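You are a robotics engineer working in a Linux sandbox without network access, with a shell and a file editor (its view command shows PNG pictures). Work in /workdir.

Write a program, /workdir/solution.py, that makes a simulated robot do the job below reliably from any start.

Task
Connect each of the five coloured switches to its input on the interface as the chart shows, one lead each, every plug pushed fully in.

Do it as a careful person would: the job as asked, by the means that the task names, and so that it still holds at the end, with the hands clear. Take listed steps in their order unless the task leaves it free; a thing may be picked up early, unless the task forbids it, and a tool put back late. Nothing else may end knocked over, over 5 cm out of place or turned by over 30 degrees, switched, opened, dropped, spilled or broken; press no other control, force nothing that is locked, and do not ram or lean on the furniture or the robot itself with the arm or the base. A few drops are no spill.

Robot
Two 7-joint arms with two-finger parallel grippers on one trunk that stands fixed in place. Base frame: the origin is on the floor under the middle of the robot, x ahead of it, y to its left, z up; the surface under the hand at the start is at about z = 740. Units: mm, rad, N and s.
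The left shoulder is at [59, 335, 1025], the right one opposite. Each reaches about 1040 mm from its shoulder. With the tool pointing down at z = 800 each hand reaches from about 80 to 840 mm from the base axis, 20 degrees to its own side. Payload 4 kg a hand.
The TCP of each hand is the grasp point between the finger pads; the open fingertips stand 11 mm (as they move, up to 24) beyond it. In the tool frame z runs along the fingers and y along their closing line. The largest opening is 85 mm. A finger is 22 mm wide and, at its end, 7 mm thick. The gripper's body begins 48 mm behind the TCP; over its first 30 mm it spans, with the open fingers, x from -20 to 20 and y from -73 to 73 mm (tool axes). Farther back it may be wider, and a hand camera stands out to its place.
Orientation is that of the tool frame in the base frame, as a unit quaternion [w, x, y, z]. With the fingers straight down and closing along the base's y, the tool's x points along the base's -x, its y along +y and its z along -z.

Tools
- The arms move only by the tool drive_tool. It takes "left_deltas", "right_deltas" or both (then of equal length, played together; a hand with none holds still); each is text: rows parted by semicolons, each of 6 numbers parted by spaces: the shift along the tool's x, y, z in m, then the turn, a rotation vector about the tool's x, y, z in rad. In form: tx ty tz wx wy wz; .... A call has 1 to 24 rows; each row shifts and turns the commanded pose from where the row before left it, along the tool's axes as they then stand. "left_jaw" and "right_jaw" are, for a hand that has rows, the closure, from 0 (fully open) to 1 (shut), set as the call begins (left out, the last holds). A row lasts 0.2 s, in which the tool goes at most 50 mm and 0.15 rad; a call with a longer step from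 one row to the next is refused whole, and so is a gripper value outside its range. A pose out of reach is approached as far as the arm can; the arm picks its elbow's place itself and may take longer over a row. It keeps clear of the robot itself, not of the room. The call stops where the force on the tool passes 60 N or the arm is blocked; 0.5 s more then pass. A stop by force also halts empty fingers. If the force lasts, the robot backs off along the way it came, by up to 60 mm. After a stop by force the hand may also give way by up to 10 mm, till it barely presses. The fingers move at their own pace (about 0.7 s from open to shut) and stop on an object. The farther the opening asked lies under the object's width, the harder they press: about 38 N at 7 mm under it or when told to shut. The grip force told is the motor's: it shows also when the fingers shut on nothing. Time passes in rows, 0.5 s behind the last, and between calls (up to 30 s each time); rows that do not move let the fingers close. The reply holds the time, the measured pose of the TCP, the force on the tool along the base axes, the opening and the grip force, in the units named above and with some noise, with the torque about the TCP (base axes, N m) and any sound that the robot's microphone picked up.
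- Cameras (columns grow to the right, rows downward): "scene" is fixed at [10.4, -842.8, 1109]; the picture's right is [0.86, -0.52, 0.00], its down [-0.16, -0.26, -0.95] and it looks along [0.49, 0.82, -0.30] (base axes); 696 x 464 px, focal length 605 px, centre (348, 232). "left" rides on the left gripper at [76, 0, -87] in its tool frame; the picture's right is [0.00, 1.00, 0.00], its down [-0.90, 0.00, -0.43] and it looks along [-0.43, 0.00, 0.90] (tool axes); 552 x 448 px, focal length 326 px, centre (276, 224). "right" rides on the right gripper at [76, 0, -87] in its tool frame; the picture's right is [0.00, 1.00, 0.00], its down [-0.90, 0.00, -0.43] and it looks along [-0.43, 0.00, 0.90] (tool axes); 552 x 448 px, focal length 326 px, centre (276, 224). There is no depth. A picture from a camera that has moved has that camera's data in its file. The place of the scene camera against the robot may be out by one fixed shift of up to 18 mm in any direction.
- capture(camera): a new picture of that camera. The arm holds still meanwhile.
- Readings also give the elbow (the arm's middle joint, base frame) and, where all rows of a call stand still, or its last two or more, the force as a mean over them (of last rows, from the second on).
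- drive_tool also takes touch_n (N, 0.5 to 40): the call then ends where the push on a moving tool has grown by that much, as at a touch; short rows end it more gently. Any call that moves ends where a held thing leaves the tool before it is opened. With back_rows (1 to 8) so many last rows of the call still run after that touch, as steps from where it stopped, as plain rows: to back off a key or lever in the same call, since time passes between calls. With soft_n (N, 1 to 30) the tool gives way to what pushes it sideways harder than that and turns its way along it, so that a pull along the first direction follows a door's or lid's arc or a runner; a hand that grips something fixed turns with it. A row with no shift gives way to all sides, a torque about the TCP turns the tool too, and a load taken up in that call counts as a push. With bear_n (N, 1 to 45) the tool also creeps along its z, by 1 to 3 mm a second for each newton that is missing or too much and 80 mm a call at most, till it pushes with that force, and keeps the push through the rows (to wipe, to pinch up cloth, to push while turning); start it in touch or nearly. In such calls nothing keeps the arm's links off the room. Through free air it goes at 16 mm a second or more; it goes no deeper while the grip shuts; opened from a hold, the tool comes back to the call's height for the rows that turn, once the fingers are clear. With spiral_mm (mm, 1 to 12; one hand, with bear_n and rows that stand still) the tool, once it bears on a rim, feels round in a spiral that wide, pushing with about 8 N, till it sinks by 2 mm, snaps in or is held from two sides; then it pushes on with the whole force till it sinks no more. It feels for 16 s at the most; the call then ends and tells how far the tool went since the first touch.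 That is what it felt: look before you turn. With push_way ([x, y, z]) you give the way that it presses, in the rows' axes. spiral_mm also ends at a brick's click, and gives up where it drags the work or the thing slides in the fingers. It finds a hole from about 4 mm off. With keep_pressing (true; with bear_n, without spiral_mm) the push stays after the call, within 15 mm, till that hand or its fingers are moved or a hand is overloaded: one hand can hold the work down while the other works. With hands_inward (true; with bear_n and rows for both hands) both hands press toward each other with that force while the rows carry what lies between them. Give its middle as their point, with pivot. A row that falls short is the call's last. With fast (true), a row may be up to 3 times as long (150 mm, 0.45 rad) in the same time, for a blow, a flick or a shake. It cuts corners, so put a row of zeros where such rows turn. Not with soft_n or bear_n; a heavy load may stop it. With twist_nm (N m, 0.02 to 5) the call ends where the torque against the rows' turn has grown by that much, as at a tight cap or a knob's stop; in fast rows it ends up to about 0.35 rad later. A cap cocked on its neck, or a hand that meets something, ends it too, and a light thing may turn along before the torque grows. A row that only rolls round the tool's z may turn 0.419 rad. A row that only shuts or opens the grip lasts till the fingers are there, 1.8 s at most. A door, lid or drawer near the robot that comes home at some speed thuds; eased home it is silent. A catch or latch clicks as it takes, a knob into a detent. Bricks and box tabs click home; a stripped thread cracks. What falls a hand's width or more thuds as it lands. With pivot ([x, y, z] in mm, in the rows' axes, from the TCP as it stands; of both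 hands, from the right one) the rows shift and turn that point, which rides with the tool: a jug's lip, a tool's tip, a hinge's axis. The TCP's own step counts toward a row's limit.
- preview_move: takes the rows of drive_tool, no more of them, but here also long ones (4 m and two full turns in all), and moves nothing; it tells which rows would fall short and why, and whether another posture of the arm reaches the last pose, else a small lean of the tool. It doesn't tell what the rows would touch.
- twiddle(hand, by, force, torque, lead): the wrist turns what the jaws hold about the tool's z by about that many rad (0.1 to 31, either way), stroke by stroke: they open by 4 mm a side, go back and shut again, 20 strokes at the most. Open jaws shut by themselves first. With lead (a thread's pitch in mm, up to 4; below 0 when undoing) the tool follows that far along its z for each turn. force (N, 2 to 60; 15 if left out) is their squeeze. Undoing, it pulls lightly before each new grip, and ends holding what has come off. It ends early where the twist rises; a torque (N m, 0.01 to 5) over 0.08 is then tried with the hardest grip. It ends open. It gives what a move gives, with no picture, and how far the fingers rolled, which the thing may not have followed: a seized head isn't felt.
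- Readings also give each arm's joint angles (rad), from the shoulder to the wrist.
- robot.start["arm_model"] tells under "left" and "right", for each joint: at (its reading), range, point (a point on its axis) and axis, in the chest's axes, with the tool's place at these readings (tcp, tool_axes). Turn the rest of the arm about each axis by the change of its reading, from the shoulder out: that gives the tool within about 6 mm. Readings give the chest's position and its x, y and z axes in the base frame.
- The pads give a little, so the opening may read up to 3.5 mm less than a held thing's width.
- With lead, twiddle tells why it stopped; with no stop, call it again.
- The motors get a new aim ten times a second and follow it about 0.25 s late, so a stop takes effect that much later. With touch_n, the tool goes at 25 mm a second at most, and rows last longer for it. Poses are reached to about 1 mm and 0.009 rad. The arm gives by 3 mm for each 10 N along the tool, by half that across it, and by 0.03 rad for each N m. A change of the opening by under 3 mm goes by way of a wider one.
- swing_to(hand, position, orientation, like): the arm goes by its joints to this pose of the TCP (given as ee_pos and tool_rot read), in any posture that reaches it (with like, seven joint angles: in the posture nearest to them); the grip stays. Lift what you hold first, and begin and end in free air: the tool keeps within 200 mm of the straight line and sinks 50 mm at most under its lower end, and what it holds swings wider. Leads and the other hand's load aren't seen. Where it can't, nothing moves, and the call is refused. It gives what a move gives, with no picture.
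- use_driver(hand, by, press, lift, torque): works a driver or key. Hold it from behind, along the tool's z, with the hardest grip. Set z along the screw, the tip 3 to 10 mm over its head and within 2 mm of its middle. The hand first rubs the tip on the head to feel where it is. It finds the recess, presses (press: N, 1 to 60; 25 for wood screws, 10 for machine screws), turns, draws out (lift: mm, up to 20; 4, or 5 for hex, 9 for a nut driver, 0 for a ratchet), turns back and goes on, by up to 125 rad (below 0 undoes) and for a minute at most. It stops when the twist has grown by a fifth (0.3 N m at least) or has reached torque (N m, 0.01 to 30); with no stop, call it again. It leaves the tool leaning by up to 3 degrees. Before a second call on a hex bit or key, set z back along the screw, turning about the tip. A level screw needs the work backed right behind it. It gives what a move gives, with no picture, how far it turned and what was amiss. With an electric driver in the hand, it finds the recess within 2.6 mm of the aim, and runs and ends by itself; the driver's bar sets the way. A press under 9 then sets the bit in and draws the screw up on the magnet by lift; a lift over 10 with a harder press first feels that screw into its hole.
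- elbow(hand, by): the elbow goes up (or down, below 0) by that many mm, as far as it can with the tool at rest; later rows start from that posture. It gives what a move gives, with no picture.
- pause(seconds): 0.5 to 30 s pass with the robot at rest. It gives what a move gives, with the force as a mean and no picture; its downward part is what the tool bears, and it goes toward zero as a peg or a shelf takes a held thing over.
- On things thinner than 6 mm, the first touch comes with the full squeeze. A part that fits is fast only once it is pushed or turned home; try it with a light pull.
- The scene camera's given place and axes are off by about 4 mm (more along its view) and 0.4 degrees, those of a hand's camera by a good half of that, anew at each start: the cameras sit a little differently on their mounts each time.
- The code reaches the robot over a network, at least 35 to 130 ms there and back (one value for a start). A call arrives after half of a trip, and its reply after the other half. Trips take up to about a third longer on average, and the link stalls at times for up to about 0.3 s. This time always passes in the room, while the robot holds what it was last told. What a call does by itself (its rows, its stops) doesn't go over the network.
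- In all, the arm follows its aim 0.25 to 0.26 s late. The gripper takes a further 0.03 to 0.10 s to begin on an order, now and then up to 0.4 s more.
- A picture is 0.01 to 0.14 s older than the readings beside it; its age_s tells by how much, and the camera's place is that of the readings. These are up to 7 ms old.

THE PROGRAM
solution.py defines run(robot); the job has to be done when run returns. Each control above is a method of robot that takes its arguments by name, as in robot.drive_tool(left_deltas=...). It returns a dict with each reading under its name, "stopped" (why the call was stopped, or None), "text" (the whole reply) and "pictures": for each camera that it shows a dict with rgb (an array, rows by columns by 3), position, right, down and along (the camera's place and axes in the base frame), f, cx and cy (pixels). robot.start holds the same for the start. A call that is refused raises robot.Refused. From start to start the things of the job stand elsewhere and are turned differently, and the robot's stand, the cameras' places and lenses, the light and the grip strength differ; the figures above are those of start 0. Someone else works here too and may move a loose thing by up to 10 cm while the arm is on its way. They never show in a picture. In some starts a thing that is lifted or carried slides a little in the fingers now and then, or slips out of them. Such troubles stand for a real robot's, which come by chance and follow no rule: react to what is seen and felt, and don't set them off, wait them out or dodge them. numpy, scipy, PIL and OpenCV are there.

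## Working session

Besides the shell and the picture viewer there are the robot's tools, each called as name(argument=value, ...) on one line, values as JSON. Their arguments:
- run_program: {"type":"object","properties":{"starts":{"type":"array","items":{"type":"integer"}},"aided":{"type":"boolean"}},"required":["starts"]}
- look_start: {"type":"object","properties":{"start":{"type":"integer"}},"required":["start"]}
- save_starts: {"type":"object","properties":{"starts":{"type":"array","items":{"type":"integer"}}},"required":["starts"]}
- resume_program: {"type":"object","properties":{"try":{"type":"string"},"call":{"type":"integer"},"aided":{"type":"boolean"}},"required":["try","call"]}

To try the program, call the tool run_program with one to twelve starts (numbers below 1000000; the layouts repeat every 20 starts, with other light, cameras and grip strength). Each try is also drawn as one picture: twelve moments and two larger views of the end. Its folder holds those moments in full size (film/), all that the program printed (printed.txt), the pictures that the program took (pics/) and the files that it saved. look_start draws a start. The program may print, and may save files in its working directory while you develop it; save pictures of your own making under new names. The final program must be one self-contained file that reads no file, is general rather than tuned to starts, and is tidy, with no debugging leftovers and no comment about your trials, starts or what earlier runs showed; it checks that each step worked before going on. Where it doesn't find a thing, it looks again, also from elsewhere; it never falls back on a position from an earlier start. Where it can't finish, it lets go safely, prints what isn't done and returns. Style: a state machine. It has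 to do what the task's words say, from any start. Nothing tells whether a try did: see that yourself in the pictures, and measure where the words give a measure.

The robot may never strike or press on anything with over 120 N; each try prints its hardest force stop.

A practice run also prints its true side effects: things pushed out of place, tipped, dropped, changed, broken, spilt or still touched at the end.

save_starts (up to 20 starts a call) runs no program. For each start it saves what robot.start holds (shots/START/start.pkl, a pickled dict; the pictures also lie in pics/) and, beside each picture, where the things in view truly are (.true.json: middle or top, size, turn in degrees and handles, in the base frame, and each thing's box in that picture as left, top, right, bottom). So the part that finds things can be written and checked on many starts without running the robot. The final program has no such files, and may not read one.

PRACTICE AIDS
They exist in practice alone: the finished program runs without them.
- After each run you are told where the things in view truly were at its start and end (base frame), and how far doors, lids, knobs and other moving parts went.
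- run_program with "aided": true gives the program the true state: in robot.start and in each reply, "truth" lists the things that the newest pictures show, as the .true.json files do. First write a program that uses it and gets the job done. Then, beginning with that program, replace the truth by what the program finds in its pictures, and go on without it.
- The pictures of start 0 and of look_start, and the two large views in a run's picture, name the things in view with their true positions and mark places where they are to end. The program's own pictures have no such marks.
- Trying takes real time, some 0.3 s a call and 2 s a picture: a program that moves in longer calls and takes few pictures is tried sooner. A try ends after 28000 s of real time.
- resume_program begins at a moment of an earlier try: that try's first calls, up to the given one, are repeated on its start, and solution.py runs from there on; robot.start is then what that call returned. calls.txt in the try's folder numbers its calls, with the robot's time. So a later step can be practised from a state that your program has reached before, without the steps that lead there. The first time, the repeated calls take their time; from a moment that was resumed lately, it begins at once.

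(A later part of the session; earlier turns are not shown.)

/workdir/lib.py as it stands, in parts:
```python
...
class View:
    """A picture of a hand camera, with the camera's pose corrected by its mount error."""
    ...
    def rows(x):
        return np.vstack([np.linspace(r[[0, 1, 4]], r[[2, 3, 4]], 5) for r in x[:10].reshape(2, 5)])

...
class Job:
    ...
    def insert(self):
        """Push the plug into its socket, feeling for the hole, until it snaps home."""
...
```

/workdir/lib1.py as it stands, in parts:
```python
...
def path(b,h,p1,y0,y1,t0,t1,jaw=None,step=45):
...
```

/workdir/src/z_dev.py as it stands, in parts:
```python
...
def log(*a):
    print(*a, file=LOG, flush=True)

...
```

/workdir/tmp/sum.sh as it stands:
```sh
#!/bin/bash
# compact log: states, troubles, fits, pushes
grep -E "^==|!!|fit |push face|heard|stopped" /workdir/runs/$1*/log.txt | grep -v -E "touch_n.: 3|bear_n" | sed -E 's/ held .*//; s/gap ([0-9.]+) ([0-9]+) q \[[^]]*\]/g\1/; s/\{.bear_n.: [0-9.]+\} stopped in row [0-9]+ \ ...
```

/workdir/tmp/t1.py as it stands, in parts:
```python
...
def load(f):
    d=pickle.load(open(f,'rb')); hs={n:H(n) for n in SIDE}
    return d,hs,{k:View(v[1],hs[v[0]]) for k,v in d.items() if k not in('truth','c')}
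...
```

```bash
cd /workdir && tmp/sum.sh 012_start21 260; echo; tmp/sum.sh 013_start39 260 | head -42
```

```text
== survey @0 real 0 None None
== read_plan @17 real 43 None None
== choose_lead @19 real 49 None None
== pick @21 real 55 white input | fit [396.2 274.4 744.8] yaw 149 rise 0.8 moved [-0. 0.2 -1.2] turned 1.0 c [0.63, 0.44]
== lay_out @30 real 79 white input
== hand_over @36 real 118 white input
== measure @43 real 147 white input | fit [379.3 189.8 919.8] yaw 90 rise -45.0 moved [-0.4 -0.7 0.7] turned 0.7 c [0.72]
== insert @47 real 169 white input | push face-socket [ 0.4 -0.3 -4.6] True [': [0.3, 0.1, -11.4]']
== find_other_end @54 real 217 white switch
== pick @56 real 221 white switch | fit [435.9 298. 745.7] yaw 153 rise 1.0 moved [-0. 0.1 -0.3] turned 1.0 c [0.61, 0.49]
== hand_over @66 real 244 white switch
== measure @72 real 269 white switch | fit [379.2 188.9 921.7] yaw 89 rise -45.1 moved [ 0.4 -1.1 1.1] turned 0.4 c [0.77]
== insert @76 real 287 white switch | push face-socket [-0.4 0.8 -3. ] True [': [0.1, 0.1, -16.6]']
== choose_lead @83 real 331 white input
== pick @85 real 336 blue input | fit [436.8 406.5 745.8] yaw -163 rise 1.6 moved [ 0.2 -0.1 -0.2] turned 1.8 c [0.6, 0.46]
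== lay_out @94 real 359 blue input
== hand_over @100 real 393 blue input
== measure @106 real 414 blue input | fit [381.5 188.3 921.6] yaw 91 rise -45.3 moved [ 0.9 -1.4 1.4] turned 0.7 c [0.73]
== insert @110 real 434 blue input | push face-socket [ 0. -0.3 -3.5] True ['[-0.3, -0.6, -17.1]']
== find_other_end @117 real 475 blue switch
== pick @119 real 479 blue switch | fit [429.5 328.8 745.5] yaw 100 rise 0.9 moved [ 0.2 0.2 -0.5] turned 0.9 c [0.59, 0.44]
== hand_over @128 real 499 blue switch
== measure @135 real 520 blue switch | fit [378.8 189.3 920.9] yaw 89 rise -44.8 moved [-0.2 -0.2 0.2] turned 0.4 c [0.77]
== insert @139 real 541 blue switch | push face-socket [ 0.6 0.2 -2.9] True [' [0.2, -0.1, -16.3]']
== choose_lead @146 real 585 blue input
== pick @150 real 594 green input | fit [360.8 549.4 744.9] yaw 148 rise 1.5 moved [ 0.1 -0. -1.1] turned 1.6 c [0.61, 0.53]
== lay_out @160 real 615 green input
== hand_over @166 real 652 green input
== measure @172 real 672 green input | fit [379.8 190. 920.7] yaw 90 rise -45.0 moved [-0.3 -0.5 0.5] turned 0.7 c [0.72]
== insert @176 real 691 green input | push face-socket [ 0.3 -0.7 -5.7] True [' [0.2, -0.1, -12.1]']
== find_other_end @184 real 734 green switch
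== pick @186 real 738 green switch | fit [426.9 366.7 745.9] yaw 97 rise 0.6 moved [-0. 0. -0.1] turned 0.6 c [0.61, 0.47]
== hand_over @195 real 758 green switch
== measure @202 real 778 green switch | fit [380.1 189.2 921.2] yaw 89 rise -45.0 moved [ 0.2 -0.4 0.4] turned 0.1 c [0.75]
== insert @206 real 798 green switch | push face-socket [ 0.3 -0.3 -7.4] True [' [0.6, -0.7, -21.6]']
== choose_lead @213 real 876 green input
== pick @219 real 891 yellow input | fit [ 431.9 -258.4 745.8] yaw -159 rise 0.4 moved [-0.1 -0.1 -0.2] turned 0.5 c [0.59, 0.48]
== lay_out @229 real 915 yellow input | [233] t400 r [ 406.4 -255. 1215.4] F [-0.1 0. -0.5] g12.0 ['heard: thud']
== hand_over @235 real 952 yellow input
== measure @242 real 976 yellow input | fit [379.5 -29.3 921.5] yaw -90 rise -44.9 moved [0.7 0.3 0.3] turned 0.4 c [0.76]
== insert @246 real 996 yellow input | push face-socket [ 0.6 0.3 -4.2] True ['h: [0.0, 0.0, -9.9]']
== find_other_end @254 real 1042 yellow switch
== pick @256 real 1046 yellow switch | fit [ 398.6 -152.9 745.6] yaw -100 rise -0.4 moved [-0.2 0. -0.4] turned 0.7 c [0.54, 0.41]
== hand_over @265 real 1067 yellow switch
== measure @272 real 1091 yellow switch | fit [382. -30.7 920.3] yaw -97 rise -44.7 moved [ 1.8 -0.3 -0.3] turned 4.1 c [0.76]
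== insert @276 real 1111 yellow switch | push face-socket [ 1. -0.8 -4.4] True [' [-0.7, 0.0, -10.9]']
== choose_lead @283 real 1162 yellow input
== pick @285 real 1166 red input | fit [ 494.8 -277. 743.9] yaw 95 rise -0.8 moved [ 0.6 0. -2.1] turned 0.8 c [0.6, 0.44]
== lay_out @294 real 1187 red input
== hand_over @300 real 1226 red input
== measure @307 real 1249 red input | fit [379.4 -30.2 920.1] yaw -90 rise -44.9 moved [0. 0.3 0.3] turned 0.8 c [0.74]
== insert @311 real 1269 red input | push face-socket [ 0.3 0.4 -3.7] True [': [0.0, -0.1, -9.4]']
== find_other_end @318 real 1313 red switch
== pick @320 real 1317 red switch | fit [ 409.7 -186.1 745. ] yaw -101 rise -0.3 moved [-0.4 0. -1. ] turned 0.4 c [0.61, 0.47]
== hand_over @329 real 1339 red switch
== measure @336 real 1362 red switch | fit [379.7 -30. 919. ] yaw -88 rise -44.9 moved [ 0.8 -0.1 -0.1] turned 1.6 c [0.72]
== insert @340 real 1383 red switch | push face-socket [ 0. -1.3 -8. ] True [' [0.8, -0.4, -13.6]']
== choose_lead @347 real 1421 red input
== inspect @347 real 1421 red input
== finish @352 real 1430 red input
== put_down @352 real 1430 red input


== survey @0 real 0 None None
== read_plan @17 real 37 None None
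== choose_lead @19 real 43 None None
== pick @21 real 49 white input | fit [327.3 180.9 743.3] yaw 176 rise -0.2 moved [ 0.1 0.9 -2.7] turned 0.3 c [0.65, 0.49]
== lay_out @31 real 73 white input
== hand_over @37 real 100 white input
== measure @43 real 111 white input | fit [381.8 92.5 920.3] yaw 92 rise -44.7 moved [ 0.1 -0.1 0.1] turned 1.5 c [0.72]
== insert @47 real 123 white input | push face-socket [ 0.5 -0. -0.4] True ['h: [0.6, 0.2, -6.0]']
== find_other_end @54 real 145 white switch
== pick @56 real 150 white switch | fit [364.3 189.7 743.8] yaw 92 rise 0.3 moved [ 0.6 0. -2.2] turned 0.4 c [0.67, 0.35]
== hand_over @65 real 165 white switch
== measure @72 real 178 white switch | fit [380.5 89. 920.7] yaw 88 rise -45.1 moved [ 0.7 -1.3 1.3] turned 0.9 c [0.77]
== insert @76 real 190 white switch | push face-socket [ 0.4 -0.8 0.8] True ['[-0.4, -0.8, -12.7]']
== choose_lead @83 real 213 white input
== pick @85 real 217 blue input | fit [327.8 357.5 742. ] yaw 142 rise -0.2 moved [-0.6 1.1 -4. ] turned 0.3 c [0.59, 0.56]
== lay_out @95 real 235 blue input
== hand_over @101 real 262 blue input
== measure @108 real 278 blue input | fit [378.8 88.6 921.2] yaw 92 rise -45.1 moved [-0.2 -1.6 1.6] turned 1.4 c [0.74]
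== insert @112 real 294 blue input | push face-socket [ 0.7 -0.1 0.2] True ['h: [0.0, 0.4, -6.0]']
== find_other_end @120 real 323 blue switch
== pick @122 real 326 blue switch | fit [408.8 224.1 744.6] yaw 102 rise -1.0 moved [ 0.5 0.2 -1.4] turned 1.4 c [0.67, 0.39]
== hand_over @132 real 341 blue switch
== measure @139 real 356 blue switch | fit [379.9 87.4 920.1] yaw 107 rise -43.6 moved [-0.2 -0.6 0.6] turned 10.8 c [0.41] | fit [379.9 87.3 920.2] yaw 106 rise -43.7 moved [-0.1 -0.7 0.7] turned 10.6 c [0.42, 0.7]
== insert @145 real 373 blue switch | push face-socket [ 0.3 -0.5 0. ] True [' [0.3, -0.9, -13.1]']
== choose_lead @153 real 418 blue input
== pick @157 real 427 green input | fit [462.1 392.5 743.6] yaw 170 rise 0.3 moved [ 0.2 0.9 -2.4] turned 0.6 c [0.64, 0.52]
== lay_out @167 real 445 green input
== hand_over @173 real 466 green input
== measure @180 real 481 green input | fit [377.5 88.7 921.4] yaw 94 rise -44.9 moved [-1.3 -0.7 0.7] turned 2.4 c [0.72]
== insert @184 real 494 green input | push face-socket [ 0.2 0.3 -0.4] True ['h: [0.0, 0.5, -5.7]']
== find_other_end @192 real 528 green switch
== pick @194 real 532 green switch | fit [401.1 241.4 743.8] yaw 96 rise 0.8 moved [ 0.3 0.3 -2.2] turned 1.2 c [0.67, 0.36]
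== hand_over @204 real 551 green switch
== measure @211 real 574 green switch | fit [378.6 89.3 920.7] yaw 90 rise -45.3 moved [-0.4 -0.6 0.6] turned 0.8 c [0.77]
== insert @215 real 593 green switch | push face-socket [-0.1 -0.2 0.6] True [': [0.5, -0.1, -5.5]']
== choose_lead @223 real 640 green input
== pick @229 real 656 yellow input | fit [ 472.6 -320.8 744.1] yaw 164 rise -0.1 moved [ 0.1 0.6 -1.9] turned 0.6 c [0.5, 0.42]
== lay_out @238 real 681 yellow input
== hand_over @244 real 715 yellow input
== measure @251 real 736 yellow input | fit [ 379.7 -129.1 921.3] yaw -92 rise -44.9 moved [-1.3 0.2 0.2] turned 2.2 c [0.75]
== insert @255 real 756 yellow input | !! Trouble('the left hand did not get to [414. -60. 920.]')
```

```bash
cd /workdir && awk '/== choose_lead/{n++} n>=4' runs/013_start39/log.txt | cut -c1-260 | head -75
```

```text
== choose_lead @223 real 640 green input held (array([-0. ,  0. , 36.9]), np.float64(-0.2)) spot [414. 300. 746.]
  [224] t376 l [ 433.7  308.2 1041.5] F [ 0.  -0.5 -0.3] gap 35.8 0 q [ 2.1 -0.8  1.4  1.7  0.6  1.5  0.8]   
  [225] capture left
  [226] t379 l [ 434.6  535.8 1039. ] F [-0.9 -0.1  0.6] gap 35.8 0 q [ 1.8 -1.   1.4  1.5  0.8  1.8  1.3]   
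  [227] capture left
  [228] t382 r [ 436.  -348.6 1040.1] F [-0.1  0.9 -0.9] gap 25.0 0 q [-1.1  0.6 -1.5  1.6  0.4  1.4  1.2]   
  [229] capture right
== pick @229 real 656 yellow input held (array([-0. ,  0. , 36.9]), np.float64(-0.2)) spot [414. 300. 746.]
  [230] t386 r [ 414.7 -355.2  897.7] F [0.4 0.6 0.5] gap 26.4 0 q [-1.1  0.4 -0.9  2.2  0.   0.5 -0.1]   
  [231] capture right
  [232] t391 r [ 471.5 -321.1  839.8] F [ 0.   0.7 -0.6] gap 26.4 0 q [-0.3  0.6 -0.5  1.9  0.4  0.7 -0.7]   
  [233] capture right
  fit [ 472.6 -320.8  744.1] yaw 164 rise -0.1 moved [ 0.1  0.6 -1.9] turned 0.6 c [0.5, 0.42]
  [234] t392 r [ 472.4 -320.1  772.7] F [-0.8 -0.7  0.3] gap 26.4 0 q [-0.2  0.7 -0.4  2.   0.5  0.6 -0.7]   
  [235] t394 r [ 472.6 -320.3  763.8] F [0.5 0.3 1.1] gap 26.4 0 q [-0.2  0.7 -0.4  2.   0.5  0.5 -0.7] {'touch_n': 3} stopped in row 5 (right hand): the force on the tool changed by as much as was asked; the commanded pose now l 
  [236] t394 r [ 472.8 -320.6  765. ] F [ 0.4  0.3 -0.6] gap 26.4 0 q [-0.2  0.7 -0.4  2.   0.5  0.5 -0.7]   
  [237] t396 r [ 471.9 -319.8  764.7] F [ 0.3 -0.4  1.7] gap 11.9 32 q [-0.2  0.7 -0.4  2.   0.5  0.5 -0.8]   
  [238] t398 r [ 471.5 -319.5  920. ] F [-0.8  0.2 -0.3] gap 11.9 32 q [-0.4  0.4 -0.5  1.8  0.3  1.  -0.6]   
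== lay_out @238 real 681 yellow input held (array([ 1.,  0., 19.]), np.float64(-89.9)) spot [414. 300. 746.]
  [239] t400 r [ 467.7 -319.1 1215.2] F [ 0.2  0.  -0.4] gap 11.8 32 q [-0.3  0.3 -0.6  1.   0.2  1.9 -0.5]   
  [240] t402 r [ 380.6 -458.  1216.6] F [0.7 0.3 0.1] gap 11.8 32 q [-0.8 -0.1 -0.2  1.5 -0.2  1.5  0.6]   
  [241] capture right
  [242] t406 r [ 418.8 -357.6 1214.3] F [ 0.3  0.2 -0.5] gap 12.1 31 q [-0.4  0.2 -0.4  1.2  0.1  1.8  1.7]   
  [243] t407 r [ 417.8 -355.4 1161. ] F [-0.4 -0.4  0.1] gap 12.1 32 q [-0.4  0.1 -0.4  1.4  0.   1.7  1.7]   
  [244] t410 r [ 398.3 -127.7  949.9] F [ 0.6 -0.1 -0.6] gap 12.1 32 q [ 0.1  0.4 -0.6  1.8  0.2  1.   0.9]   
== hand_over @244 real 715 yellow input held (array([ 1.,  0., 19.]), np.float64(-89.9)) spot [ 414. -300.  746.]
  [245] t412 r [ 380.1 -144.7  931.9] F [ 0.3  0.1 -0.6] gap 11.8 32 q [-0.8  0.6 -1.   2.2 -0.5  0.6  1.9]   
  [246] t414 l [381.7 -59.6 994.1] F [-0.3  0.4  0.4] gap 35.8 0 q [ 2.7 -0.8  1.7  2.   0.6  0.5  0.4]   
  [247] t416 l [ 380.8 -105.4  946.1] F [ 0.2  0.1 -0.5] gap 35.8 0 q [ 2.9 -0.8  1.9  2.   0.7  0.3  0.3]   
  [248] t417 l [ 379.9 -103.5  945.5] F [ 1.   0.5 -0.3] gap 35.8 0 q [ 2.9 -0.8  1.9  2.   0.7  0.3  0.3]   
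  [249] t418 l [ 380.4 -103.7  945.6] F [-1.4  1.   0.4] gap 11.8 31 q [ 2.9 -0.8  1.9  2.   0.7  0.3  0.3]   
  [250] t419 r [ 379.7 -144.4  932.4] F [-0.3  0.4 -0.6] gap 35.8 0 q [-0.8  0.6 -1.   2.2 -0.5  0.6  1.9]   
  [251] t420 r [ 378.3 -180.4  968.9] F [ 0.3  0.5 -0.3] gap 35.8 0 q [-1.   0.5 -1.1  2.1 -0.5  0.8  1.9]   
== measure @251 real 736 yellow input held (array([ 0.5,  0. , 37.6]), np.float64(-0.1)) spot [ 414. -300.  746.]
  [252] t424 l [ 381.2 -102.7  947.6] F [0.5 0.1 0.3] gap 11.8 32 q [ 2.9 -1.   1.6  2.   1.2  0.5  1.4]   
  [253] t425 r [ 376.8 -206.3  914.9] F [0.1 0.3 0.1] gap 35.8 0 q [-0.9  0.9 -0.9  2.  -0.4  0.9  1.9]   
  [254] capture right
  fit [ 379.7 -129.1  921.3] yaw -92 rise -44.9 moved [-1.3  0.2  0.2] turned 2.2 c [0.75]
  [255] t427 r [ 435.9 -350.5 1019.3] F [-0.3  0.4  0.5] gap 35.8 0 q [-0.6  0.3 -0.7  1.7  0.2  1.2  1.4]   
== insert @255 real 756 yellow input held (array([ 1.4, -0. , 37.1]), np.float64(2.0)) spot [ 414. -300.  746.]
  [256] t428 l [398.4 -81.7 933.7] F [-0.3 -0.2 -0.6] gap 11.8 32 q [ 3.1 -1.   1.6  1.7  1.   1.   1.5]   
  [257] t429 l [398.3 -81.8 933.7] F [ 0.6  0.5 -0.1] gap 11.8 32 q [ 3.1 -1.   1.6  1.7  1.   1.   1.5]   
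  [258] t430 l [398.4 -81.8 933.7] F [-0.7 -0.5  0.2] gap 11.8 32 q [ 3.1 -1.   1.6  1.7  1.   1.   1.5]   
  !! Trouble('the left hand did not get to [414. -60. 920.]')
== recover @258 real 764 yellow input held (array([ 1.4, -0. , 37.1]), np.float64(2.0)) spot [ 414. -300.  746.]
  [259] t431 r [ 433.2 -349.3 1079.8] F [-0.4 -0.2  1. ] gap 35.8 0 q [-0.7  0.2 -0.7  1.6  0.1  1.4  1.5]   
  [260] t432 r [ 433.4 -350.  1021.2] F [ 0.4  0.4 -0.1] gap 35.8 0 q [-0.6  0.3 -0.7  1.7  0.2  1.2  1.4]   
== measure @260 real 768 yellow input held (array([ 1.4, -0. , 37.1]), np.float64(2.0)) spot [ 414. -300.  746.]
  [261] t433 l [ 379.5 -103.5  946.2] F [0.6 0.3 0.1] gap 11.8 32 q [ 2.9 -1.1  1.6  2.   1.3  0.6  1.4]   
  [262] t436 r [ 378.9 -205.3  913.1] F [ 0.3 -0.3  0.8] gap 35.8 0 q [-0.9  0.9 -0.9  2.  -0.4  0.9  1.9]   
  [263] capture right
  fit [ 378.2 -130.   919.6] yaw -93 rise -45.1 moved [ 0.2 -0.3 -0.3] turned 0.1 c [0.76]
  [264] t437 r [ 435.2 -349.5 1020. ] F [-0.6 -1.7 -0.4] gap 35.8 0 q [-0.6  0.3 -0.7  1.7  0.2  1.2  1.4]   
== insert @264 real 784 yellow input held (array([ 1.2, -0. , 37.5]), np.float64(1.9)) spot [ 414. -300.  746.]
  [265] t439 l [397.7 -80.5 932.7] F [-0.1 -0.5  0.1] gap 11.8 32 q [ 3.1 -1.   1.6  1.8  1.   1.   1.5]   
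  [266] t440 l [397.7 -80.5 932.7] F [-0.5 -1.6 -0.9] gap 11.8 32 q [ 3.1 -1.   1.6  1.8  1.   1.   1.5]   
  [267] t440 l [397.7 -80.5 932.7] F [0.8 0.5 0.1] gap 11.8 32 q [ 3.1 -1.   1.6  1.8  1.   1.   1.5]   
  !! Trouble('the left hand did not get to [414. -60. 920.]')
== recover @267 real 791 yellow input held (array([ 1.2, -0. , 37.5]), np.float64(1.9)) spot [ 414. -300.  746.]
  [268] t441 r [ 434.5 -351.  1080.7] F [-0.4  0.2 -0.7] gap 35.8 0 q [-0.6  0.2 -0.7  1.6  0.1  1.4  1.5]   
  [269] t442 r [ 434.  -349.8 1018.6] F [-0.6 -0.6 -0.2] gap 35.8 0 q [-0.6  0.3 -0.7  1.7  0.2  1.2  1.4]   
== measure @269 real 795 yellow input held (array([ 1.2, -0. , 37.5]), np.float64(1.9)) spot [ 414. -300.  746.]
  [270] t444 l [ 379.8 -104.8  946.6] F [ 0.2  0.9 -0.5] gap 11.8 32 q [ 2.9 -1.1  1.6  2.   1.3  0.6  1.4]   
  [271] t446 r [ 377.3 -206.2  914.5] F [-0.3 -0.4 -0.4] gap 35.8 0 q [-0.9  0.9 -0.9  2.  -0.4  0.9  1.9]   
  [272] capture right
  fit [ 378.5 -131.2  920.2] yaw -93 rise -44.9 moved [-0.2  0.1  0.1] turned 0.2 c [0.76]
  [273] t448 r [ 432.9 -350.5 1019.6] F [-0.5  0.3 -1.4] gap 35.8 0 q [-0.6  0.3 -0.7  1.7  0.2  1.2  1.4]   
== insert @273 real 809 yellow input held (array([ 1.5, -0. , 37.3]), np.float64(2.1)) spot [ 414. -300.  746.]
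  [274] t450 l [397.9 -80.2 932.2] F [ 0.1 -0.2 -0.2] gap 11.8 32 q [ 3.1 -1.   1.6  1.7  1.1  1.1  1.5]   
  [275] t450 l [397.9 -80.1 932.3] F [ 0.5 -0.5 -0.2] gap 11.8 32 q [ 3.1 -1.   1.6  1.8  1.1  1.1  1.5]   
  [276] t451 l [397.9 -80.1 932.3] F [-0.6 -0.8 -0.4] gap 11.8 31 q [ 3.1 -1.   1.6  1.8  1.1  1.1  1.5]   
  !! Trouble('the left hand did not get to [414. -60. 920.]')
== recover @276 real 814 yellow input held (array([ 1.5, -0. , 37.3]), np.float64(2.1)) spot [ 414. -300.  746.]
  [277] t452 r [ 433.6 -350.1 1080.4] F [-1.2  0.1  0.1] gap 35.8 0 q [-0.6  0.2 -0.7  1.6  0.1  1.4  1.5]   
  [278] t453 r [ 433.7 -351.6 1020.1] F [0.2 0.  0.7] gap 35.8 0 q [-0.6  0.3 -0.7  1.7  0.2  1.2  1.4]   
```

```bash
cd /workdir && grep -E "^==| l \[" runs/013_start39/log.txt | sed -E 's/ held.*//; s/F \[[^]]*\] gap [0-9.]+ [0-9]+//; s/\{.*//' | cut -c1-110 | sed -n 1,135p; cat kin.py; python - <<'E'
import pickle
s=pickle.load(open('/workdir/shots/0/start.pkl','rb'))
print(s['arm_model']['left']); print(s['arm_model']['right'])
E
```

```text
== survey @0 real 0 None None
  [1] t2 l [ 430.4  420.  1061.2]  q [-0.4  0.2 -0.2  1.6  0.   1.4  2.3]   
  [11] t18 l [449.1 -19.1 944.9]  q [ 0.5  0.6 -0.5  1.5  0.5  1.   2. ]   
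  [13] t21 l [458.8  85.3 931.6]  q [-0.1  0.5 -0.5  1.8 -0.3  0.8  1.5]   
  [15] t24 l [374.7 -21.7 913.7]  q [ 1.8  0.6  1.1  1.9 -0.5  0.7 -0.5]   
  [17] t27 l [ 418.5  380.3 1039. ]  q [ 0.1  0.1  0.3  1.7 -0.1  1.3  1.8]   
== read_plan @17 real 37 None None
  [18] t34 l [ 573.1   90.7 1086.8]  q [ 0.6  0.3 -0.1  1.7  0.6  0.8  2.1]   
== choose_lead @19 real 43 None None
  [20] t38 l [ 434.4  307.3 1040.7]  q [ 0.1  0.2  0.2  1.7 -0.2  1.3  1.8]   
== pick @21 real 49 white input
  [22] t43 l [278.6 133.9 897.2]  q [ 1.8  0.4  0.9  2.2  0.1  0.8 -0.9]   
  [24] t47 l [326.1 181.2 840.6]  q [ 0.9  0.4  0.6  2.3 -0.4  0.6 -0. ]   
  [26] t48 l [325.5 181.7 770.6]  q [ 0.8  0.6  0.3  2.3 -0.6  0.3  0.2]   
  [27] t49 l [326.5 180.8 771. ]  q [ 0.8  0.6  0.3  2.3 -0.6  0.3  0.2]   
  [28] t51 l [325.1 181.  764. ]  q [ 0.7  0.6  0.3  2.3 -0.6  0.3  0.2] 
  [29] t51 l [325.2 181.1 764.8]  q [ 0.7  0.6  0.3  2.3 -0.6  0.3  0.2]   
  [30] t52 l [325.3 180.9 764.7]  q [ 0.7  0.6  0.3  2.3 -0.6  0.3  0.2]   
  [31] t54 l [325.  180.1 920.9]  q [ 1.1  0.2  0.6  2.1 -0.1  0.9 -0.3]   
== lay_out @31 real 73 white input
  [32] t56 l [ 325.   179.2 1214.2]  q [ 1.1 -0.   0.6  1.3  0.   1.8 -0.4]   
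  [33] t59 l [ 379.1  419.7 1215.7]  q [ 1.1 -0.4  0.8  1.6  0.4  1.5 -0.2]   
  [35] t62 l [ 346.2  273.5 1214.4]  q [ 1.8 -0.3  1.2  1.4  0.3  1.9  0.8]   
  [36] t64 l [ 345.9  274.2 1159.8]  q [ 1.8 -0.3  1.1  1.6  0.3  1.7  0.8]   
  [37] t66 l [374.6  91.9 948.7]  q [ 3.  -0.5  2.   1.9  0.5  1.1  0.3]   
== hand_over @37 real 100 white input
  [38] t68 l [380.  104.9 932.7]  q [ 2.2 -0.9  1.7  2.2  0.5  0.5  0.9]   
  [42] t74 l [379.1 104.6 932.7]  q [ 2.2 -0.9  1.7  2.2  0.5  0.5  0.8]   
  [43] t75 l [378.1 139.9 967.4]  q [ 2.1 -1.   1.5  2.2  0.4  0.7  0.9]   
== measure @43 real 111 white input
  [45] t80 l [377.  166.9 914.5]  q [ 2.1 -1.3  1.7  2.1  0.4  0.8  1. ]   
  [47] t82 l [ 434.5  310.9 1019.6]  q [ 2.2 -0.6  1.6  1.8  0.6  1.4  0.9]   
== insert @47 real 123 white input
== find_other_end @54 real 145 white switch
  [55] t100 l [361.5 251.2 986.7]  q [ 2.  -0.6  1.4  2.   0.4  1.1  0.8]   
== pick @56 real 150 white switch
  [57] t104 l [324.9 226.9 906.5]  q [ 2.  -0.4  1.4  2.5  0.8  0.6  0.4]   
  [59] t107 l [363.6 190.6 838.7]  q [ 2.7 -0.7  1.9  2.2  0.9  0.9  0.2]   
  [61] t108 l [364.3 191.5 770.8]  q [ 2.8 -0.9  2.1  2.2  1.2  0.8 -0. ]   
  [62] t110 l [364.7 190.2 764. ]  q [ 2.9 -0.9  2.2  2.2  1.2  0.7 -0. ] 
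  [63] t110 l [364.6 190.2 764.1]  q [ 2.9 -0.9  2.2  2.3  1.2  0.7 -0. ]   
  [64] t112 l [364.6 190.2 764.9]  q [ 2.9 -0.9  2.2  2.2  1.2  0.7 -0. ]   
  [65] t113 l [364.  189.7 917.8]  q [ 2.6 -0.6  1.7  2.1  0.7  1.1  0.3]   
== hand_over @65 real 165 white switch
  [66] t116 l [379.7 104.3 934.9]  q [ 2.2 -1.1  1.5  2.2  0.8  0.6  0.5]   
  [71] t123 l [378.7 103.8 933.6]  q [ 2.2 -1.1  1.5  2.2  0.8  0.6  0.5]   
  [72] t124 l [379.2 139.7 968.2]  q [ 2.1 -1.1  1.4  2.2  0.7  0.8  0.6]   
== measure @72 real 178 white switch
  [74] t128 l [377.7 167.1 914.1]  q [ 2.1 -1.4  1.5  2.1  0.6  0.9  0.7]   
  [76] t130 l [ 433.3  308.8 1018.8]  q [ 2.2 -0.7  1.5  1.8  0.7  1.5  0.7]   
== insert @76 real 190 white switch
== choose_lead @83 real 213 white input
  [84] t149 l [ 433.1  307.4 1038.1]  q [ 2.1 -0.8  1.3  1.7  0.6  1.5  0.8]   
== pick @85 real 217 blue input
  [86] t152 l [303.1 345.5 911.9]  q [ 1.7 -0.3  1.4  2.4  0.6  0.9 -0.1]   
  [88] t156 l [326.5 356.1 839.6]  q [ 2.1 -0.6  1.9  2.4  0.9  0.8 -0.3]   
  [90] t157 l [327.4 357.9 771.8]  q [ 2.3 -0.8  2.2  2.5  1.3  0.6 -0.6]   
  [91] t158 l [327.  359.  769.8]  q [ 2.3 -0.8  2.2  2.5  1.3  0.6 -0.6]   
  [92] t159 l [327.4 357.9 763.9]  q [ 2.3 -0.8  2.2  2.5  1.4  0.6 -0.6] 
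  [93] t160 l [327.  358.8 763.7]  q [ 2.3 -0.8  2.2  2.5  1.4  0.6 -0.6]   
  [94] t162 l [327.4 358.  765.1]  q [ 2.3 -0.8  2.2  2.5  1.4  0.6 -0.6]   
  [95] t163 l [325.  357.2 920.7]  q [ 1.8 -0.6  1.5  2.3  0.7  1.  -0.1]   
== lay_out @95 real 235 blue input
  [96] t166 l [ 327.2  356.5 1214.2]  q [ 1.6 -0.4  1.   1.4  0.4  1.9  0.2]   
  [97] t168 l [ 380.1  420.9 1215.3]  q [ 1.2 -0.5  0.8  1.6  0.5  1.6 -0.3]   
  [99] t172 l [ 419.4  314.1 1215.1]  q [ 2.2 -0.5  1.4  1.2  0.5  2.   1.1]   
  [100] t173 l [ 418.2  315.8 1159.3]  q [ 2.1 -0.5  1.4  1.4  0.5  1.8  1. ]   
  [101] t176 l [400.4  87.9 950.6]  q [ 2.9 -0.7  1.9  1.8  0.7  1.2  0.4]   
== hand_over @101 real 262 blue input
  [102] t178 l [380.3 103.5 932.6]  q [ 2.2 -1.   1.6  2.2  0.7  0.5  0.6]   
  [107] t184 l [379.2 103.3 932.7]  q [ 2.2 -1.   1.6  2.2  0.7  0.5  0.6]   
  [108] t186 l [378.4 139.2 968.9]  q [ 2.1 -1.1  1.4  2.2  0.6  0.7  0.7]   
== measure @108 real 278 blue input
  [110] t190 l [377.3 167.5 915.3]  q [ 2.  -1.4  1.6  2.1  0.5  0.8  0.8]   
  [112] t192 l [ 434.7  310.3 1019.4]  q [ 2.2 -0.7  1.5  1.8  0.7  1.5  0.8]   
== insert @112 real 294 blue input
== find_other_end @120 real 323 blue switch
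  [121] t211 l [413.8 289.5 984.4]  q [ 2.1 -0.8  1.4  1.9  0.7  1.3  0.8]   
== pick @122 real 326 blue switch
  [123] t214 l [363.3 255.4 907.5]  q [ 2.  -0.5  1.5  2.4  0.9  0.7  0.3]   
  [125] t217 l [408.7 223.  840.8]  q [ 2.6 -0.8  1.9  2.1  0.9  1.   0.1]   
  [127] t219 l [409.4 223.8 770.5]  q [ 2.7 -0.9  2.1  2.2  1.2  0.8  0. ]   
  [128] t219 l [408.9 225.7 773.3]  q [ 2.7 -0.9  2.1  2.2  1.2  0.8  0. ]   
  [129] t221 l [409.1 225.4 763.8]  q [ 2.7 -0.9  2.1  2.2  1.2  0.8 -0. ] 
  [130] t222 l [408.9 225.8 765. ]  q [ 2.7 -0.9  2.1  2.2  1.2  0.8 -0. ]   
  [131] t223 l [409.4 224.5 764.9]  q [ 2.7 -0.9  2.1  2.2  1.2  0.8 -0. ]   
  [132] t224 l [408.9 224.8 921.8]  q [ 2.5 -0.7  1.7  2.   0.7  1.1  0.3]   
== hand_over @132 real 341 blue switch
  [133] t227 l [378.8 103.8 932.8]  q [ 2.2 -1.1  1.5  2.2  0.8  0.6  0.5]   
  [138] t233 l [378.8 104.2 932.6]  q [ 2.2 -1.1  1.5  2.2  0.8  0.6  0.5]   
  [139] t234 l [379.5 140.3 967.9]  q [ 2.1 -1.1  1.4  2.2  0.7  0.8  0.6]   
== measure @139 real 356 blue switch
  [141] t239 l [377.1 168.1 914.5]  q [ 2.1 -1.4  1.5  2.1  0.6  0.9  0.7]   
  [143] t240 l [384.4 161.6 943.9]  q [ 2.2 -1.1  1.5  2.   0.6  1.   0.6]   
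  [145] t242 l [ 434.7  307.4 1019.5]  q [ 2.2 -0.7  1.4  1.8  0.7  1.5  0.7]   
== insert @145 real 373 blue switch
== choose_lead @153 real 418 blue input
  [154] t262 l [ 434.7  306.2 1040.1]  q [ 2.1 -0.8  1.3  1.7  0.6  1.5  0.8]   
  [156] t265 l [ 434.5  538.2 1039.7]  q [ 1.8 -1.   1.3  1.5  0.8  1.8  1.3]   
== pick @157 real 427 green input
  [158] t269 l [408.  349.3 897.6]  q [ 2.5 -0.3  2.2  2.3  1.   0.8 -0.9]   
  [160] t272 l [461.1 391.  839.6]  q [ 2.3 -0.7  2.1  2.   0.8  0.9 -0.4]   
  [162] t274 l [460.8 392.1 773. ]  q [ 2.4 -0.8  2.3  2.   1.   0.8 -0.5]   
  [163] t274 l [461.4 393.5 771.7]  q [ 2.4 -0.9  2.3  2.   1.   0.8 -0.5]   
  [164] t276 l [462.1 393.  763.7]  q [ 2.4 -0.9  2.3  2.   1.   0.7 -0.5] 
  [165] t277 l [461.2 392.5 764.6]  q [ 2.4 -0.9  2.3  2.   1.   0.7 -0.6]   
  [166] t278 l [461.3 392.6 764.7]  q [ 2.4 -0.9  2.3  2.   1.   0.7 -0.5]   
  [167] t279 l [462.4 394.7 921.4]  q [ 2.2 -0.6  2.   1.9  0.7  1.1 -0.3]   
== lay_out @167 real 445 green input
  [168] t281 l [ 462.3  392.3 1215.1]  q [ 2.2 -0.4  1.8  1.   0.5  1.9 -0. ]   
  [169] t284 l [ 380.6  422.7 1215.6]  q [ 1.  -0.4  0.8  1.5  0.4  1.5 -0.1]   
  [171] t288 l [ 419.7  355.  1215. ]  q [ 2.1 -0.5  1.4  1.2  0.5  2.   1.2]   
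  [172] t289 l [ 418.2  355.4 1159.4]  q [ 2.  -0.5  1.4  1.4  0.5  1.8  1.1]   
  [173] t292 l [396.1  89.4 949.7]  q [ 2.9 -0.6  1.9  1.8  0.6  1.2  0.4]   
== hand_over @173 real 466 green input
  [174] t294 l [379.6 103.1 933. ]  q [ 2.2 -1.   1.6  2.2  0.6  0.5  0.7]   
  [179] t301 l [378.8 102.8 932.9]  q [ 2.2 -1.   1.6  2.2  0.6  0.5  0.7]   
  [180] t302 l [377.5 141.4 969.7]  q [ 2.1 -1.   1.4  2.2  0.5  0.7  0.7]   
== measure @180 real 481 green input
  [182] t307 l [377.7 166.5 914.1]  q [ 2.1 -1.4  1.6  2.1  0.5  0.8  0.8]   
  [184] t309 l [ 435.5  318.4 1021.6]  q [ 2.2 -0.7  1.5  1.8  0.7  1.5  0.8]   
== insert @184 real 494 green input
== find_other_end @192 real 528 green switch
  [193] t328 l [413.6 326.7 984.7]  q [ 2.  -0.8  1.4  1.9  0.6  1.3  0.9]   
== pick @194 real 532 green switch
  [195] t331 l [356.6 274.9 905.8]  q [ 1.9 -0.5  1.4  2.4  0.9  0.7  0.4]   
  [197] t334 l [401.9 241.7 840.6]  q [ 2.5 -0.8  1.9  2.1  0.9  0.9  0.3]   
  [199] t335 l [401.2 242.7 770.3]  q [ 2.6 -0.9  2.1  2.2  1.2  0.8  0.1]   
  [200] t336 l [402.2 243.1 771.9]  q [ 2.6 -0.9  2.1  2.2  1.2  0.8  0.1]   
  [201] t338 l [401.3 242.1 763.8]  q [ 2.7 -0.9  2.1  2.2  1.2  0.8  0.1] 
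  [202] t338 l [401.4 242.  764.8]  q [ 2.7 -0.9  2.1  2.2  1.2  0.8  0.1]   
  [203] t340 l [401.7 242.  764.7]  q [ 2.7 -0.9  2.1  2.2  1.2  0.8  0.1]   
  [204] t341 l [400.6 243.3 919.7]  q [ 2.4 -0.7  1.7  2.   0.7  1.1  0.4]   
== hand_over @204 real 551 green switch
  [205] t343 l [378.9 104.4 932.7]  q [ 2.2 -1.1  1.5  2.2  0.7  0.6  0.6]   
import numpy as np
from scipy.spatial.transform import Rotation as Rot
def rodr(a,t):
    K=np.array([[0,-a[2],a[1]],[a[2],0,-a[0]],[-a[1],a[0],0]])
    return np.eye(3)+np.sin(t)*K+(1-np.cos(t))*K@K
def rotvec(R): return Rot.from_matrix(R).as_rotvec()
class Kin:
    def __init__(s,start,h):
        m=start['arm_model'][h]; C=np.array(start['chest axes']).T; c=np.array(start['chest position'])
        s.at=np.array(m['at']); s.lo,s.hi=np.array(m['range']).T
        s.pt=np.array(m['point'])@C.T+c; s.ax=np.array(m['axis'])@C.T; s.ax/=np.linalg.norm(s.ax,axis=1)[:,None]
        s.tcp=C@np.array(m['tcp'])+c; s.R0=Rot.from_matrix(C@np.array(m['tool_axes']).T).as_matrix()
    def fk(s,q):
        R=np.eye(3);t=np.zeros(3);P=[];A=[]
        for i in range(7):
            P.append(R@s.pt[i]+t);A.append(R@s.ax[i])
            Q=rodr(s.ax[i],q[i]-s.at[i]); t=t+R@(s.pt[i]-Q@s.pt[i]); R=R@Q
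        return R@s.tcp+t,R@s.R0,np.array(P),np.array(A)
    def ik(s,p,R,q,it=60,center=0.0):
        q=np.array(q,float)
        mid=(s.lo+s.hi)/2;half=(s.hi-s.lo)/2
        for k in range(it):
            pp,RR,P,A=s.fk(q)
            e=np.r_[(p-pp)/300,rotvec(R@RR.T)]
            J=np.vstack([np.cross(A,pp-P).T/300,A.T])
            Ji=J.T@np.linalg.inv(J@J.T+1e-3*np.eye(6))
            d=Ji@e
            if center and k<it-8:
                u=(q-mid)/half
                d+=(np.eye(7)-np.linalg.pinv(J)@J)@(-center*u**5)
            elif np.linalg.norm(e)<1e-4: break
            n=np.abs(d).max()
            if n>0.4:d*=0.4/n
            q=np.clip(q+d,s.lo,s.hi)
        return q,np.linalg.norm(e)
    def margin(s,q): return np.minimum(q-s.lo,s.hi-q)
{'at': [-0.20525, 0.41731, -0.66532, 1.43885, 0.25796, 1.37375, 2.67315], 'range': [[-3.05433, 3.05433], [-2.19911, 2.19911], [-3.05433, 3.05433], [0.03491, 2.53073], [-3.05433, 3.05433], [-2.04204, 2.04204], [-3.05433, 3.05433]], 'point': [[60.0, 330.0, -128.4], [58.9, 335.3, 0.0], [141.1, 358.9, 192.3], [222.0, 370.6, 386.3], [401.9, 272.7, 347.0], [494.5, 225.6, 326.3], [494.4, 225.4, 158.8]], 'axis': [[0.0, 0.0, -1.0], [-0.2038, 0.979, 0.0], [0.3967, 0.0826, 0.9142], [0.3921, 0.8853, -0.2501], [0.875, -0.4429, -0.1958], [0.4516, 0.8922, 0.0], [0.0, 0.0, -1.0]], 'slides': [False, False, False, False, False, False, False], 'tcp': [494.4, 225.4, 16.8], 'tool_axes': [[-1.0, 0.0002, 0.0], [0.0002, 1.0, 0.0], [0.0, 0.0, -1.0]]}
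{'at': [0.27978, 0.38642, -0.40439, 1.34862, 0.1501, 1.43641, 2.46406], 'range': [[-3.05433, 3.05433], [-2.19911, 2.19911], [-3.05433, 3.05433], [0.03491, 2.53073], [-3.05433, 3.05433], [-2.04204, 2.04204], [-3.05433, 3.05433]], 'point': [[60.0, -330.0, -128.4], [61.5, -335.2, 0.0], [139.4, -319.4, 194.9], [211.8, -292.5, 390.7], [368.9, -158.1, 363.7], [450.6, -92.1, 349.6], [450.5, -92.0, 182.1]], 'axis': [[0.0, 0.0, 1.0], [-0.2761, 0.9611, 0.0], [-0.3622, -0.104, -0.9263], [-0.6041, 0.783, 0.1483], [-0.7722, -0.6211, 0.1338], [-0.6268, 0.7792, 0.0], [-0.0002, -0.0002, 1.0]], 'slides': [False, False, False, False, False, False, False], 'tcp': [450.5, -91.9, 40.1], 'tool_axes': [[-1.0, 0.0002, -0.0002], [0.0002, 1.0, 0.0002], [0.0002, 0.0002, -1.0]]}
```

```bash
cd /workdir && cat > tmp/qq.py <<'E'
import re,sys,glob,numpy as np
for run in sys.argv[1:]:
    f=glob.glob(f'/workdir/runs/{run}*/log.txt')[0]; print(f)
    st=None;rows={}
    def flush():
        if st and rows:
            print(f'{st:22s}', ' | '.join(f"{h} q1 {np.array(q)[:,0].min():.1f}..{np.array(q)[:,0].max():.1f} q2 {np.array(q)[:,1].min():.1f} q3 {np.array(q)[:,2].min():.1f}..{np.array(q)[:,2].max():.1f} q4<{np.array(q)[:,3].max():.1f} q5 {np.abs(np.array(q)[:,4]).max():.1f} q6 {np.array(q)[:,5].min():.1f}..{np.array(q)[:,5].max():.1f} q7 {np.array(q)[:,6].min():.1f}..{np.array(q)[:,6].max():.1f}" for h,q in rows.items()))
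    for l in open(f):
        if l.startswith('=='):
            flush(); st=' '.join(l.split()[1:3]); rows={}
        m=re.match(r'\s+\[\d+\] t\d+ ([lr]) .* q \[([^]]*)\]',l)
        if m: rows.setdefault(m[1],[]).append([float(x) for x in m[2].split()])
    flush()
E
python tmp/qq.py 010 | grep -E "lay_out|insert|runs" | cut -c1-130;  python tmp/qq.py 012 | grep -E "lay_out|insert|runs" | cut -c1-130
```

```text
/workdir/runs/010_start0/log.txt
lay_out @32            l q1 -0.0..0.6 q2 -0.3 q3 -0.3..0.3 q4<1.9 q5 0.0 q6 1.0..1.8 q7 -0.4..1.5
insert @49             r q1 -0.0..0.6 q2 0.1 q3 -0.4..0.1 q4<1.9 q5 0.3 q6 0.7..1.2 q7 1.6..2.2
insert @77             r q1 -0.5..0.7 q2 0.1 q3 -0.5..0.3 q4<2.2 q5 0.1 q6 0.1..1.2 q7 -0.5..1.6
lay_out @99            l q1 -1.5..-0.0 q2 -0.4 q3 -1.1..-0.5 q4<1.8 q5 0.4 q6 1.1..2.0 q7 0.6..1.6
insert @116            r q1 -0.1..0.5 q2 0.1 q3 -0.6..-0.1 q4<1.9 q5 0.2 q6 1.0..1.3 q7 1.6..2.2
insert @145            r q1 -0.6..0.8 q2 0.1 q3 -0.6..0.4 q4<1.9 q5 0.2 q6 0.6..1.2 q7 -0.4..1.6
lay_out @169           l q1 -0.9..0.1 q2 -0.3 q3 -0.8..-0.2 q4<1.9 q5 0.3 q6 1.0..1.9 q7 -0.0..1.7
insert @186            r q1 0.0..0.7 q2 0.1 q3 -0.4..0.1 q4<1.9 q5 0.3 q6 0.8..1.2 q7 1.6..2.0
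insert @217            r q1 0.8..0.8 q2 0.6 q3 0.2..0.3 q4<1.6 q5 0.3 q6 0.9..1.1 q7 -0.5..-0.4
insert @229            r q1 -1.1..0.8 q2 0.3 q3 -1.3..0.2 q4<1.8 q5 0.3 q6 0.8..1.2 q7 -0.6..1.3
lay_out @255           r q1 -1.2..-0.0 q2 -0.3 q3 -1.0..-0.3 q4<1.9 q5 0.3 q6 1.0..2.1 q7 -0.1..1.9
insert @272            l q1 -0.4..0.5 q2 0.1 q3 -0.8..-0.5 q4<1.9 q5 0.6 q6 1.1..1.4 q7 1.5..1.9
insert @303            l q1 -0.7..0.6 q2 0.2 q3 -0.9..0.2 q4<1.9 q5 0.2 q6 0.7..1.2 q7 -0.3..1.4
lay_out @324           r q1 -0.7..0.1 q2 -0.2 q3 -0.6..-0.0 q4<1.9 q5 0.2 q6 1.0..1.8 q7 -0.2..1.7
insert @341            l q1 -0.2..0.6 q2 0.1 q3 -0.7..-0.3 q4<1.9 q5 0.6 q6 0.8..1.2 q7 1.5..1.9
insert @372            l q1 0.8..0.9 q2 0.5 q3 0.3..0.4 q4<1.8 q5 0.3 q6 0.6..1.0 q7 -0.4..-0.4
insert @383            l q1 -0.4..0.7 q2 0.1 q3 -0.5..0.3 q4<1.9 q5 0.2 q6 0.8..1.2 q7 -0.5..1.5
/workdir/runs/012_start21/log.txt
lay_out @30            l q1 -1.0..-0.2 q2 -0.0 q3 -0.8..-0.2 q4<1.9 q5 0.3 q6 1.0..1.9 q7 0.3..1.7
insert @47             r q1 0.3..0.7 q2 0.2 q3 -0.3..0.1 q4<1.7 q5 0.2 q6 0.9..1.3 q7 1.4..2.1
insert @76             r q1 -0.1..0.8 q2 0.2 q3 -0.4..0.5 q4<1.7 q5 0.4 q6 0.8..1.2 q7 -0.3..1.3
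lay_out @94            l q1 -0.1..0.5 q2 -0.1 q3 0.2..0.6 q4<1.9 q5 0.2 q6 1.0..1.9 q7 -0.0..2.0
insert @110            r q1 0.1..0.7 q2 0.2 q3 -0.5..-0.1 q4<1.7 q5 0.4 q6 1.0..1.4 q7 1.3..2.0
insert @139            r q1 -0.4..0.8 q2 0.3 q3 -0.8..0.4 q4<1.7 q5 0.3 q6 0.9..1.3 q7 -0.5..1.1
lay_out @160           l q1 0.1..0.8 q2 -0.1 q3 0.6..1.0 q4<1.9 q5 0.2 q6 1.0..1.9 q7 0.6..2.2
insert @176            r q1 -0.2..0.7 q2 0.2 q3 -0.8..-0.5 q4<1.7 q5 0.7 q6 1.1..1.5 q7 1.2..1.9
insert @206            r q1 -0.7..0.9 q2 0.5 q3 -1.4..0.3 q4<1.7 q5 0.5 q6 1.0..1.4 q7 -0.6..0.8
lay_out @229           r q1 -0.9..0.2 q2 -0.2 q3 -0.9..-0.5 q4<1.6 q5 0.4 q6 1.2..1.9 q7 -0.0..1.3
insert @246            l q1 -0.3..0.4 q2 0.2 q3 -0.5..-0.1 q4<1.8 q5 0.4 q6 0.7..1.2 q7 1.8..2.2
insert @276            l q1 -0.8..0.6 q2 0.3 q3 -0.8..0.3 q4<1.8 q5 0.2 q6 0.6..1.2 q7 -0.3..1.6
lay_out @294           r q1 0.2..0.7 q2 -0.2 q3 0.0..0.3 q4<1.6 q5 0.1 q6 1.1..1.9 q7 -1.5..1.5
insert @311            l q1 -0.5..0.4 q2 0.2 q3 -0.7..-0.3 q4<1.7 q5 0.6 q6 0.8..1.2 q7 1.7..2.1
insert @340            l q1 -1.0..0.2 q2 0.4 q3 -1.2..0.1 q4<1.8 q5 0.4 q6 0.7..1.3 q7 -0.1..1.4
```

```bash
cd /workdir && cat > tmp/ld.py <<'E'
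import sys,pickle,glob,numpy as np
sys.path.insert(0,'/workdir')
import lib
np.set_printoptions(precision=1,suppress=True,linewidth=170)
class U(pickle.Unpickler):
    def find_class(s,m,n): return getattr(lib,n) if n in('Job','Hand','View','TableMap','Plug') else super().find_class(m,n)
def rundir(r): return glob.glob(f'/workdir/runs/{r}*')[0]
def snap(r,n): return U(open(f'{rundir(r)}/s{n:04d}.pkl','rb')).load()[0]
def view(r,n,job):
    cam,pic,_=pickle.load(open(f'{rundir(r)}/v{n:04d}.pkl','rb'))
    return lib.View(pic,[h for h in job.hands if h.name==cam][0])
E
python - <<'E'
import sys; sys.path.insert(0,'/workdir/tmp')
from ld import *
for r in ('010','012','013'):
    j=snap(r,19); print(r,j.inputs[1],j.inputs[5],j.switches['red'],j.switches['white'],[np.round(h.mount_error,2).tolist() for h in j.hands])
E
grep -B3 -A1 "push face" runs/012_start21/log.txt | sed -E 's/ q \[[^]]*\]//' | cut -c1-250 | sed -n '1,6p;25,36p;49,60p'; grep "== insert" runs/012_start21/log.txt | cut -c1-120
```

```text
010 [363.8  60.3 775.1] [ 363.8 -100.3  775.1] [458.1 150.6 765. ] [ 458.1 -190.5  765. ] [[1.23, -0.65, -0.49, 0.11, 0.02, -0.2], [-1.21, 0.72, 2.8, 0.07, -0.09, -0.05]]
012 [414.1 160.5 774. ] [414.2  -0.4 774. ] [508.5 251.  764. ] [508.7 -90.7 764. ] [[0.51, 0.28, 1.72, 0.13, 0.26, -0.08], [-1.47, 3.8, -0.04, 0.1, -0.08, -0.06]]
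013 [413.8  59.7 774.3] [414.2 -99.7 774.3] [507.5 149.8 763.8] [ 508.2 -189.3  763.8] [[0.86, 0.45, -1.52, -0.17, 0.07, -0.23], [1.29, 2.3, -1.19, 0.23, -0.09, -0.17]]
  [48] t85 r [414.   79.9 919.4] F [ 0.4 -0.3  0.3] gap 12.0 23   
  [49] t86 r [412.7  81.  828.3] F [-0.1  0.  -0.2] gap 12.0 23   
  [50] t90 r [414.   79.6 828.4] F [0.4 0.7 0.3] gap 12.0 23   
  push face-socket [ 0.4 -0.3 -4.6] True [': [0.3, 0.1, -11.4]']
  [51] t95 r [414.3  79.8 806.4] F [ 0.9  0.6 -0.7] gap 12.0 23 {'bear_n': 20.0} stopped in row 2 (right hand): it sank and bears again, or is held from two sides; the commanded pose is now t ['the right tool went since the first touch: [0.3, 0.1, -1
--
  [178] t303 r [413.8 160.9 828.3] F [-0.3 -0.4  0.3] gap 11.8 23   
  [179] t306 r [412.3 160.1 828.6] F [ 0.2 -0.1  0.2] gap 11.8 23   
  [180] t307 r [414.2 161.5 828. ] F [-0.2  0.2 -0.7] gap 11.8 23   
  push face-socket [ 0.3 -0.7 -5.7] True [' [0.2, -0.1, -12.1]']
  [181] t312 r [413.5 160.1 804.9] F [-0.6  0.9  0.3] gap 11.8 23 {'bear_n': 20.0} stopped in row 2 (right hand): it sank and bears again, or is held from two sides; the commanded pose is now t ['the right tool went since the first touch: [0.2, -0.1,
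--
  [207] t349 r [508.7  79.4 919.2] F [-0.7  0.  -0.1] gap 11.9 23   
  [208] t351 r [509.3  81.  818.3] F [ 0.5 -0.1 -0.3] gap 11.9 23   
  [209] t354 r [507.7  80.3 817.8] F [0.5 0.1 0.7] gap 11.9 23   
  push face-socket [ 0.3 -0.3 -7.4] True [' [0.6, -0.7, -21.6]']
  [210] t365 r [509.1  79.4 793.8] F [ 0.6  0.5 -0.2] gap 11.9 22 {'bear_n': 20.0} stopped in row 2 (right hand): it sank and bears again, or is held from two sides; the commanded pose is now t ['the right tool went since the first touch: [0.6, -0.7,
--
  [312] t540 l [413.5  -0.3 919.6] F [-0.3 -0.4  0.8] gap 11.5 23   
  [313] t542 l [414.6  -0.  829.6] F [ 0.6 -1.2 -0.1] gap 11.5 23   
  [314] t546 l [413.1  -0.2 827.2] F [-0.3 -0.5 -0.1] gap 11.5 23   
  push face-socket [ 0.3  0.4 -3.7] True [': [0.0, -0.1, -9.4]']
  [315] t550 l [413.6  -0.3 807.3] F [ 0.8  0.3 -0.5] gap 11.5 22 {'bear_n': 20.0} stopped in row 2 (left hand): it sank and bears again, or is held from two sides; the commanded pose is now th ['the left tool went since the first touch: [0.0, -0.1, 
--
  [341] t586 l [510.8 250.8 920.4] F [-0.1 -0.5  0.8] gap 12.2 22   
  [342] t587 l [509.  251.  820.5] F [ 0.4 -0.2  0.9] gap 12.2 22   
  [343] t591 l [509.9 251.  819.1] F [-0.7 -0.6  0.1] gap 12.2 23   
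  push face-socket [ 0.  -1.3 -8. ] True [' [0.8, -0.4, -13.6]']
  [344] t597 l [509.9 249.7 794.3] F [ 0.8 -0.7  1. ] gap 12.2 23 {'bear_n': 20.0} stopped in row 2 (left hand): it sank and bears again, or is held from two sides; the commanded pose is now th ['the left tool went since the first touch: [0.8, -0.4, 
== insert @47 real 169 white input held (array([-0.2, -0. , 37. ]), np.float64(0.1)) spot [414.2 330.1 746. ]
== insert @76 real 287 white switch held (array([ 0.5, -0. , 35.8]), np.float64(0.4)) spot [414.2 330.1 746. ]
== insert @110 real 434 blue input held (array([-0.7, -0. , 36.1]), np.float64(0.5)) spot [424.2 360.1 746. ]
== insert @139 real 541 blue switch held (array([ 1. ,  0. , 36.3]), np.float64(0.8)) spot [424.2 360.1 746. ]
== insert @176 real 691 green input held (array([-0.4, -0. , 36.6]), np.float64(0.4)) spot [424.2 400.1 746. ]
== insert @206 real 798 green switch held (array([ 0.3, -0. , 37.2]), np.float64(0.6)) spot [424.2 400.1 746. ]
== insert @246 real 996 yellow input held (array([-0.8, -0. , 35.9]), np.float64(-0.3)) spot [ 404.2 -199.9  746. ]
== insert @276 real 1111 yellow switch held (array([ 0.7,  0. , 36.9]), np.float64(-4.6)) spot [ 404.2 -199.9  746. ]
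== insert @311 real 1269 red input held (array([-0.8, -0. , 37. ]), np.float64(0.1)) spot [ 404.2 -239.9  746. ]
== insert @340 real 1383 red switch held (array([ 0.1, -0. , 38.4]), np.float64(1.3)) spot [ 404.2 -239.9  746. ]
```

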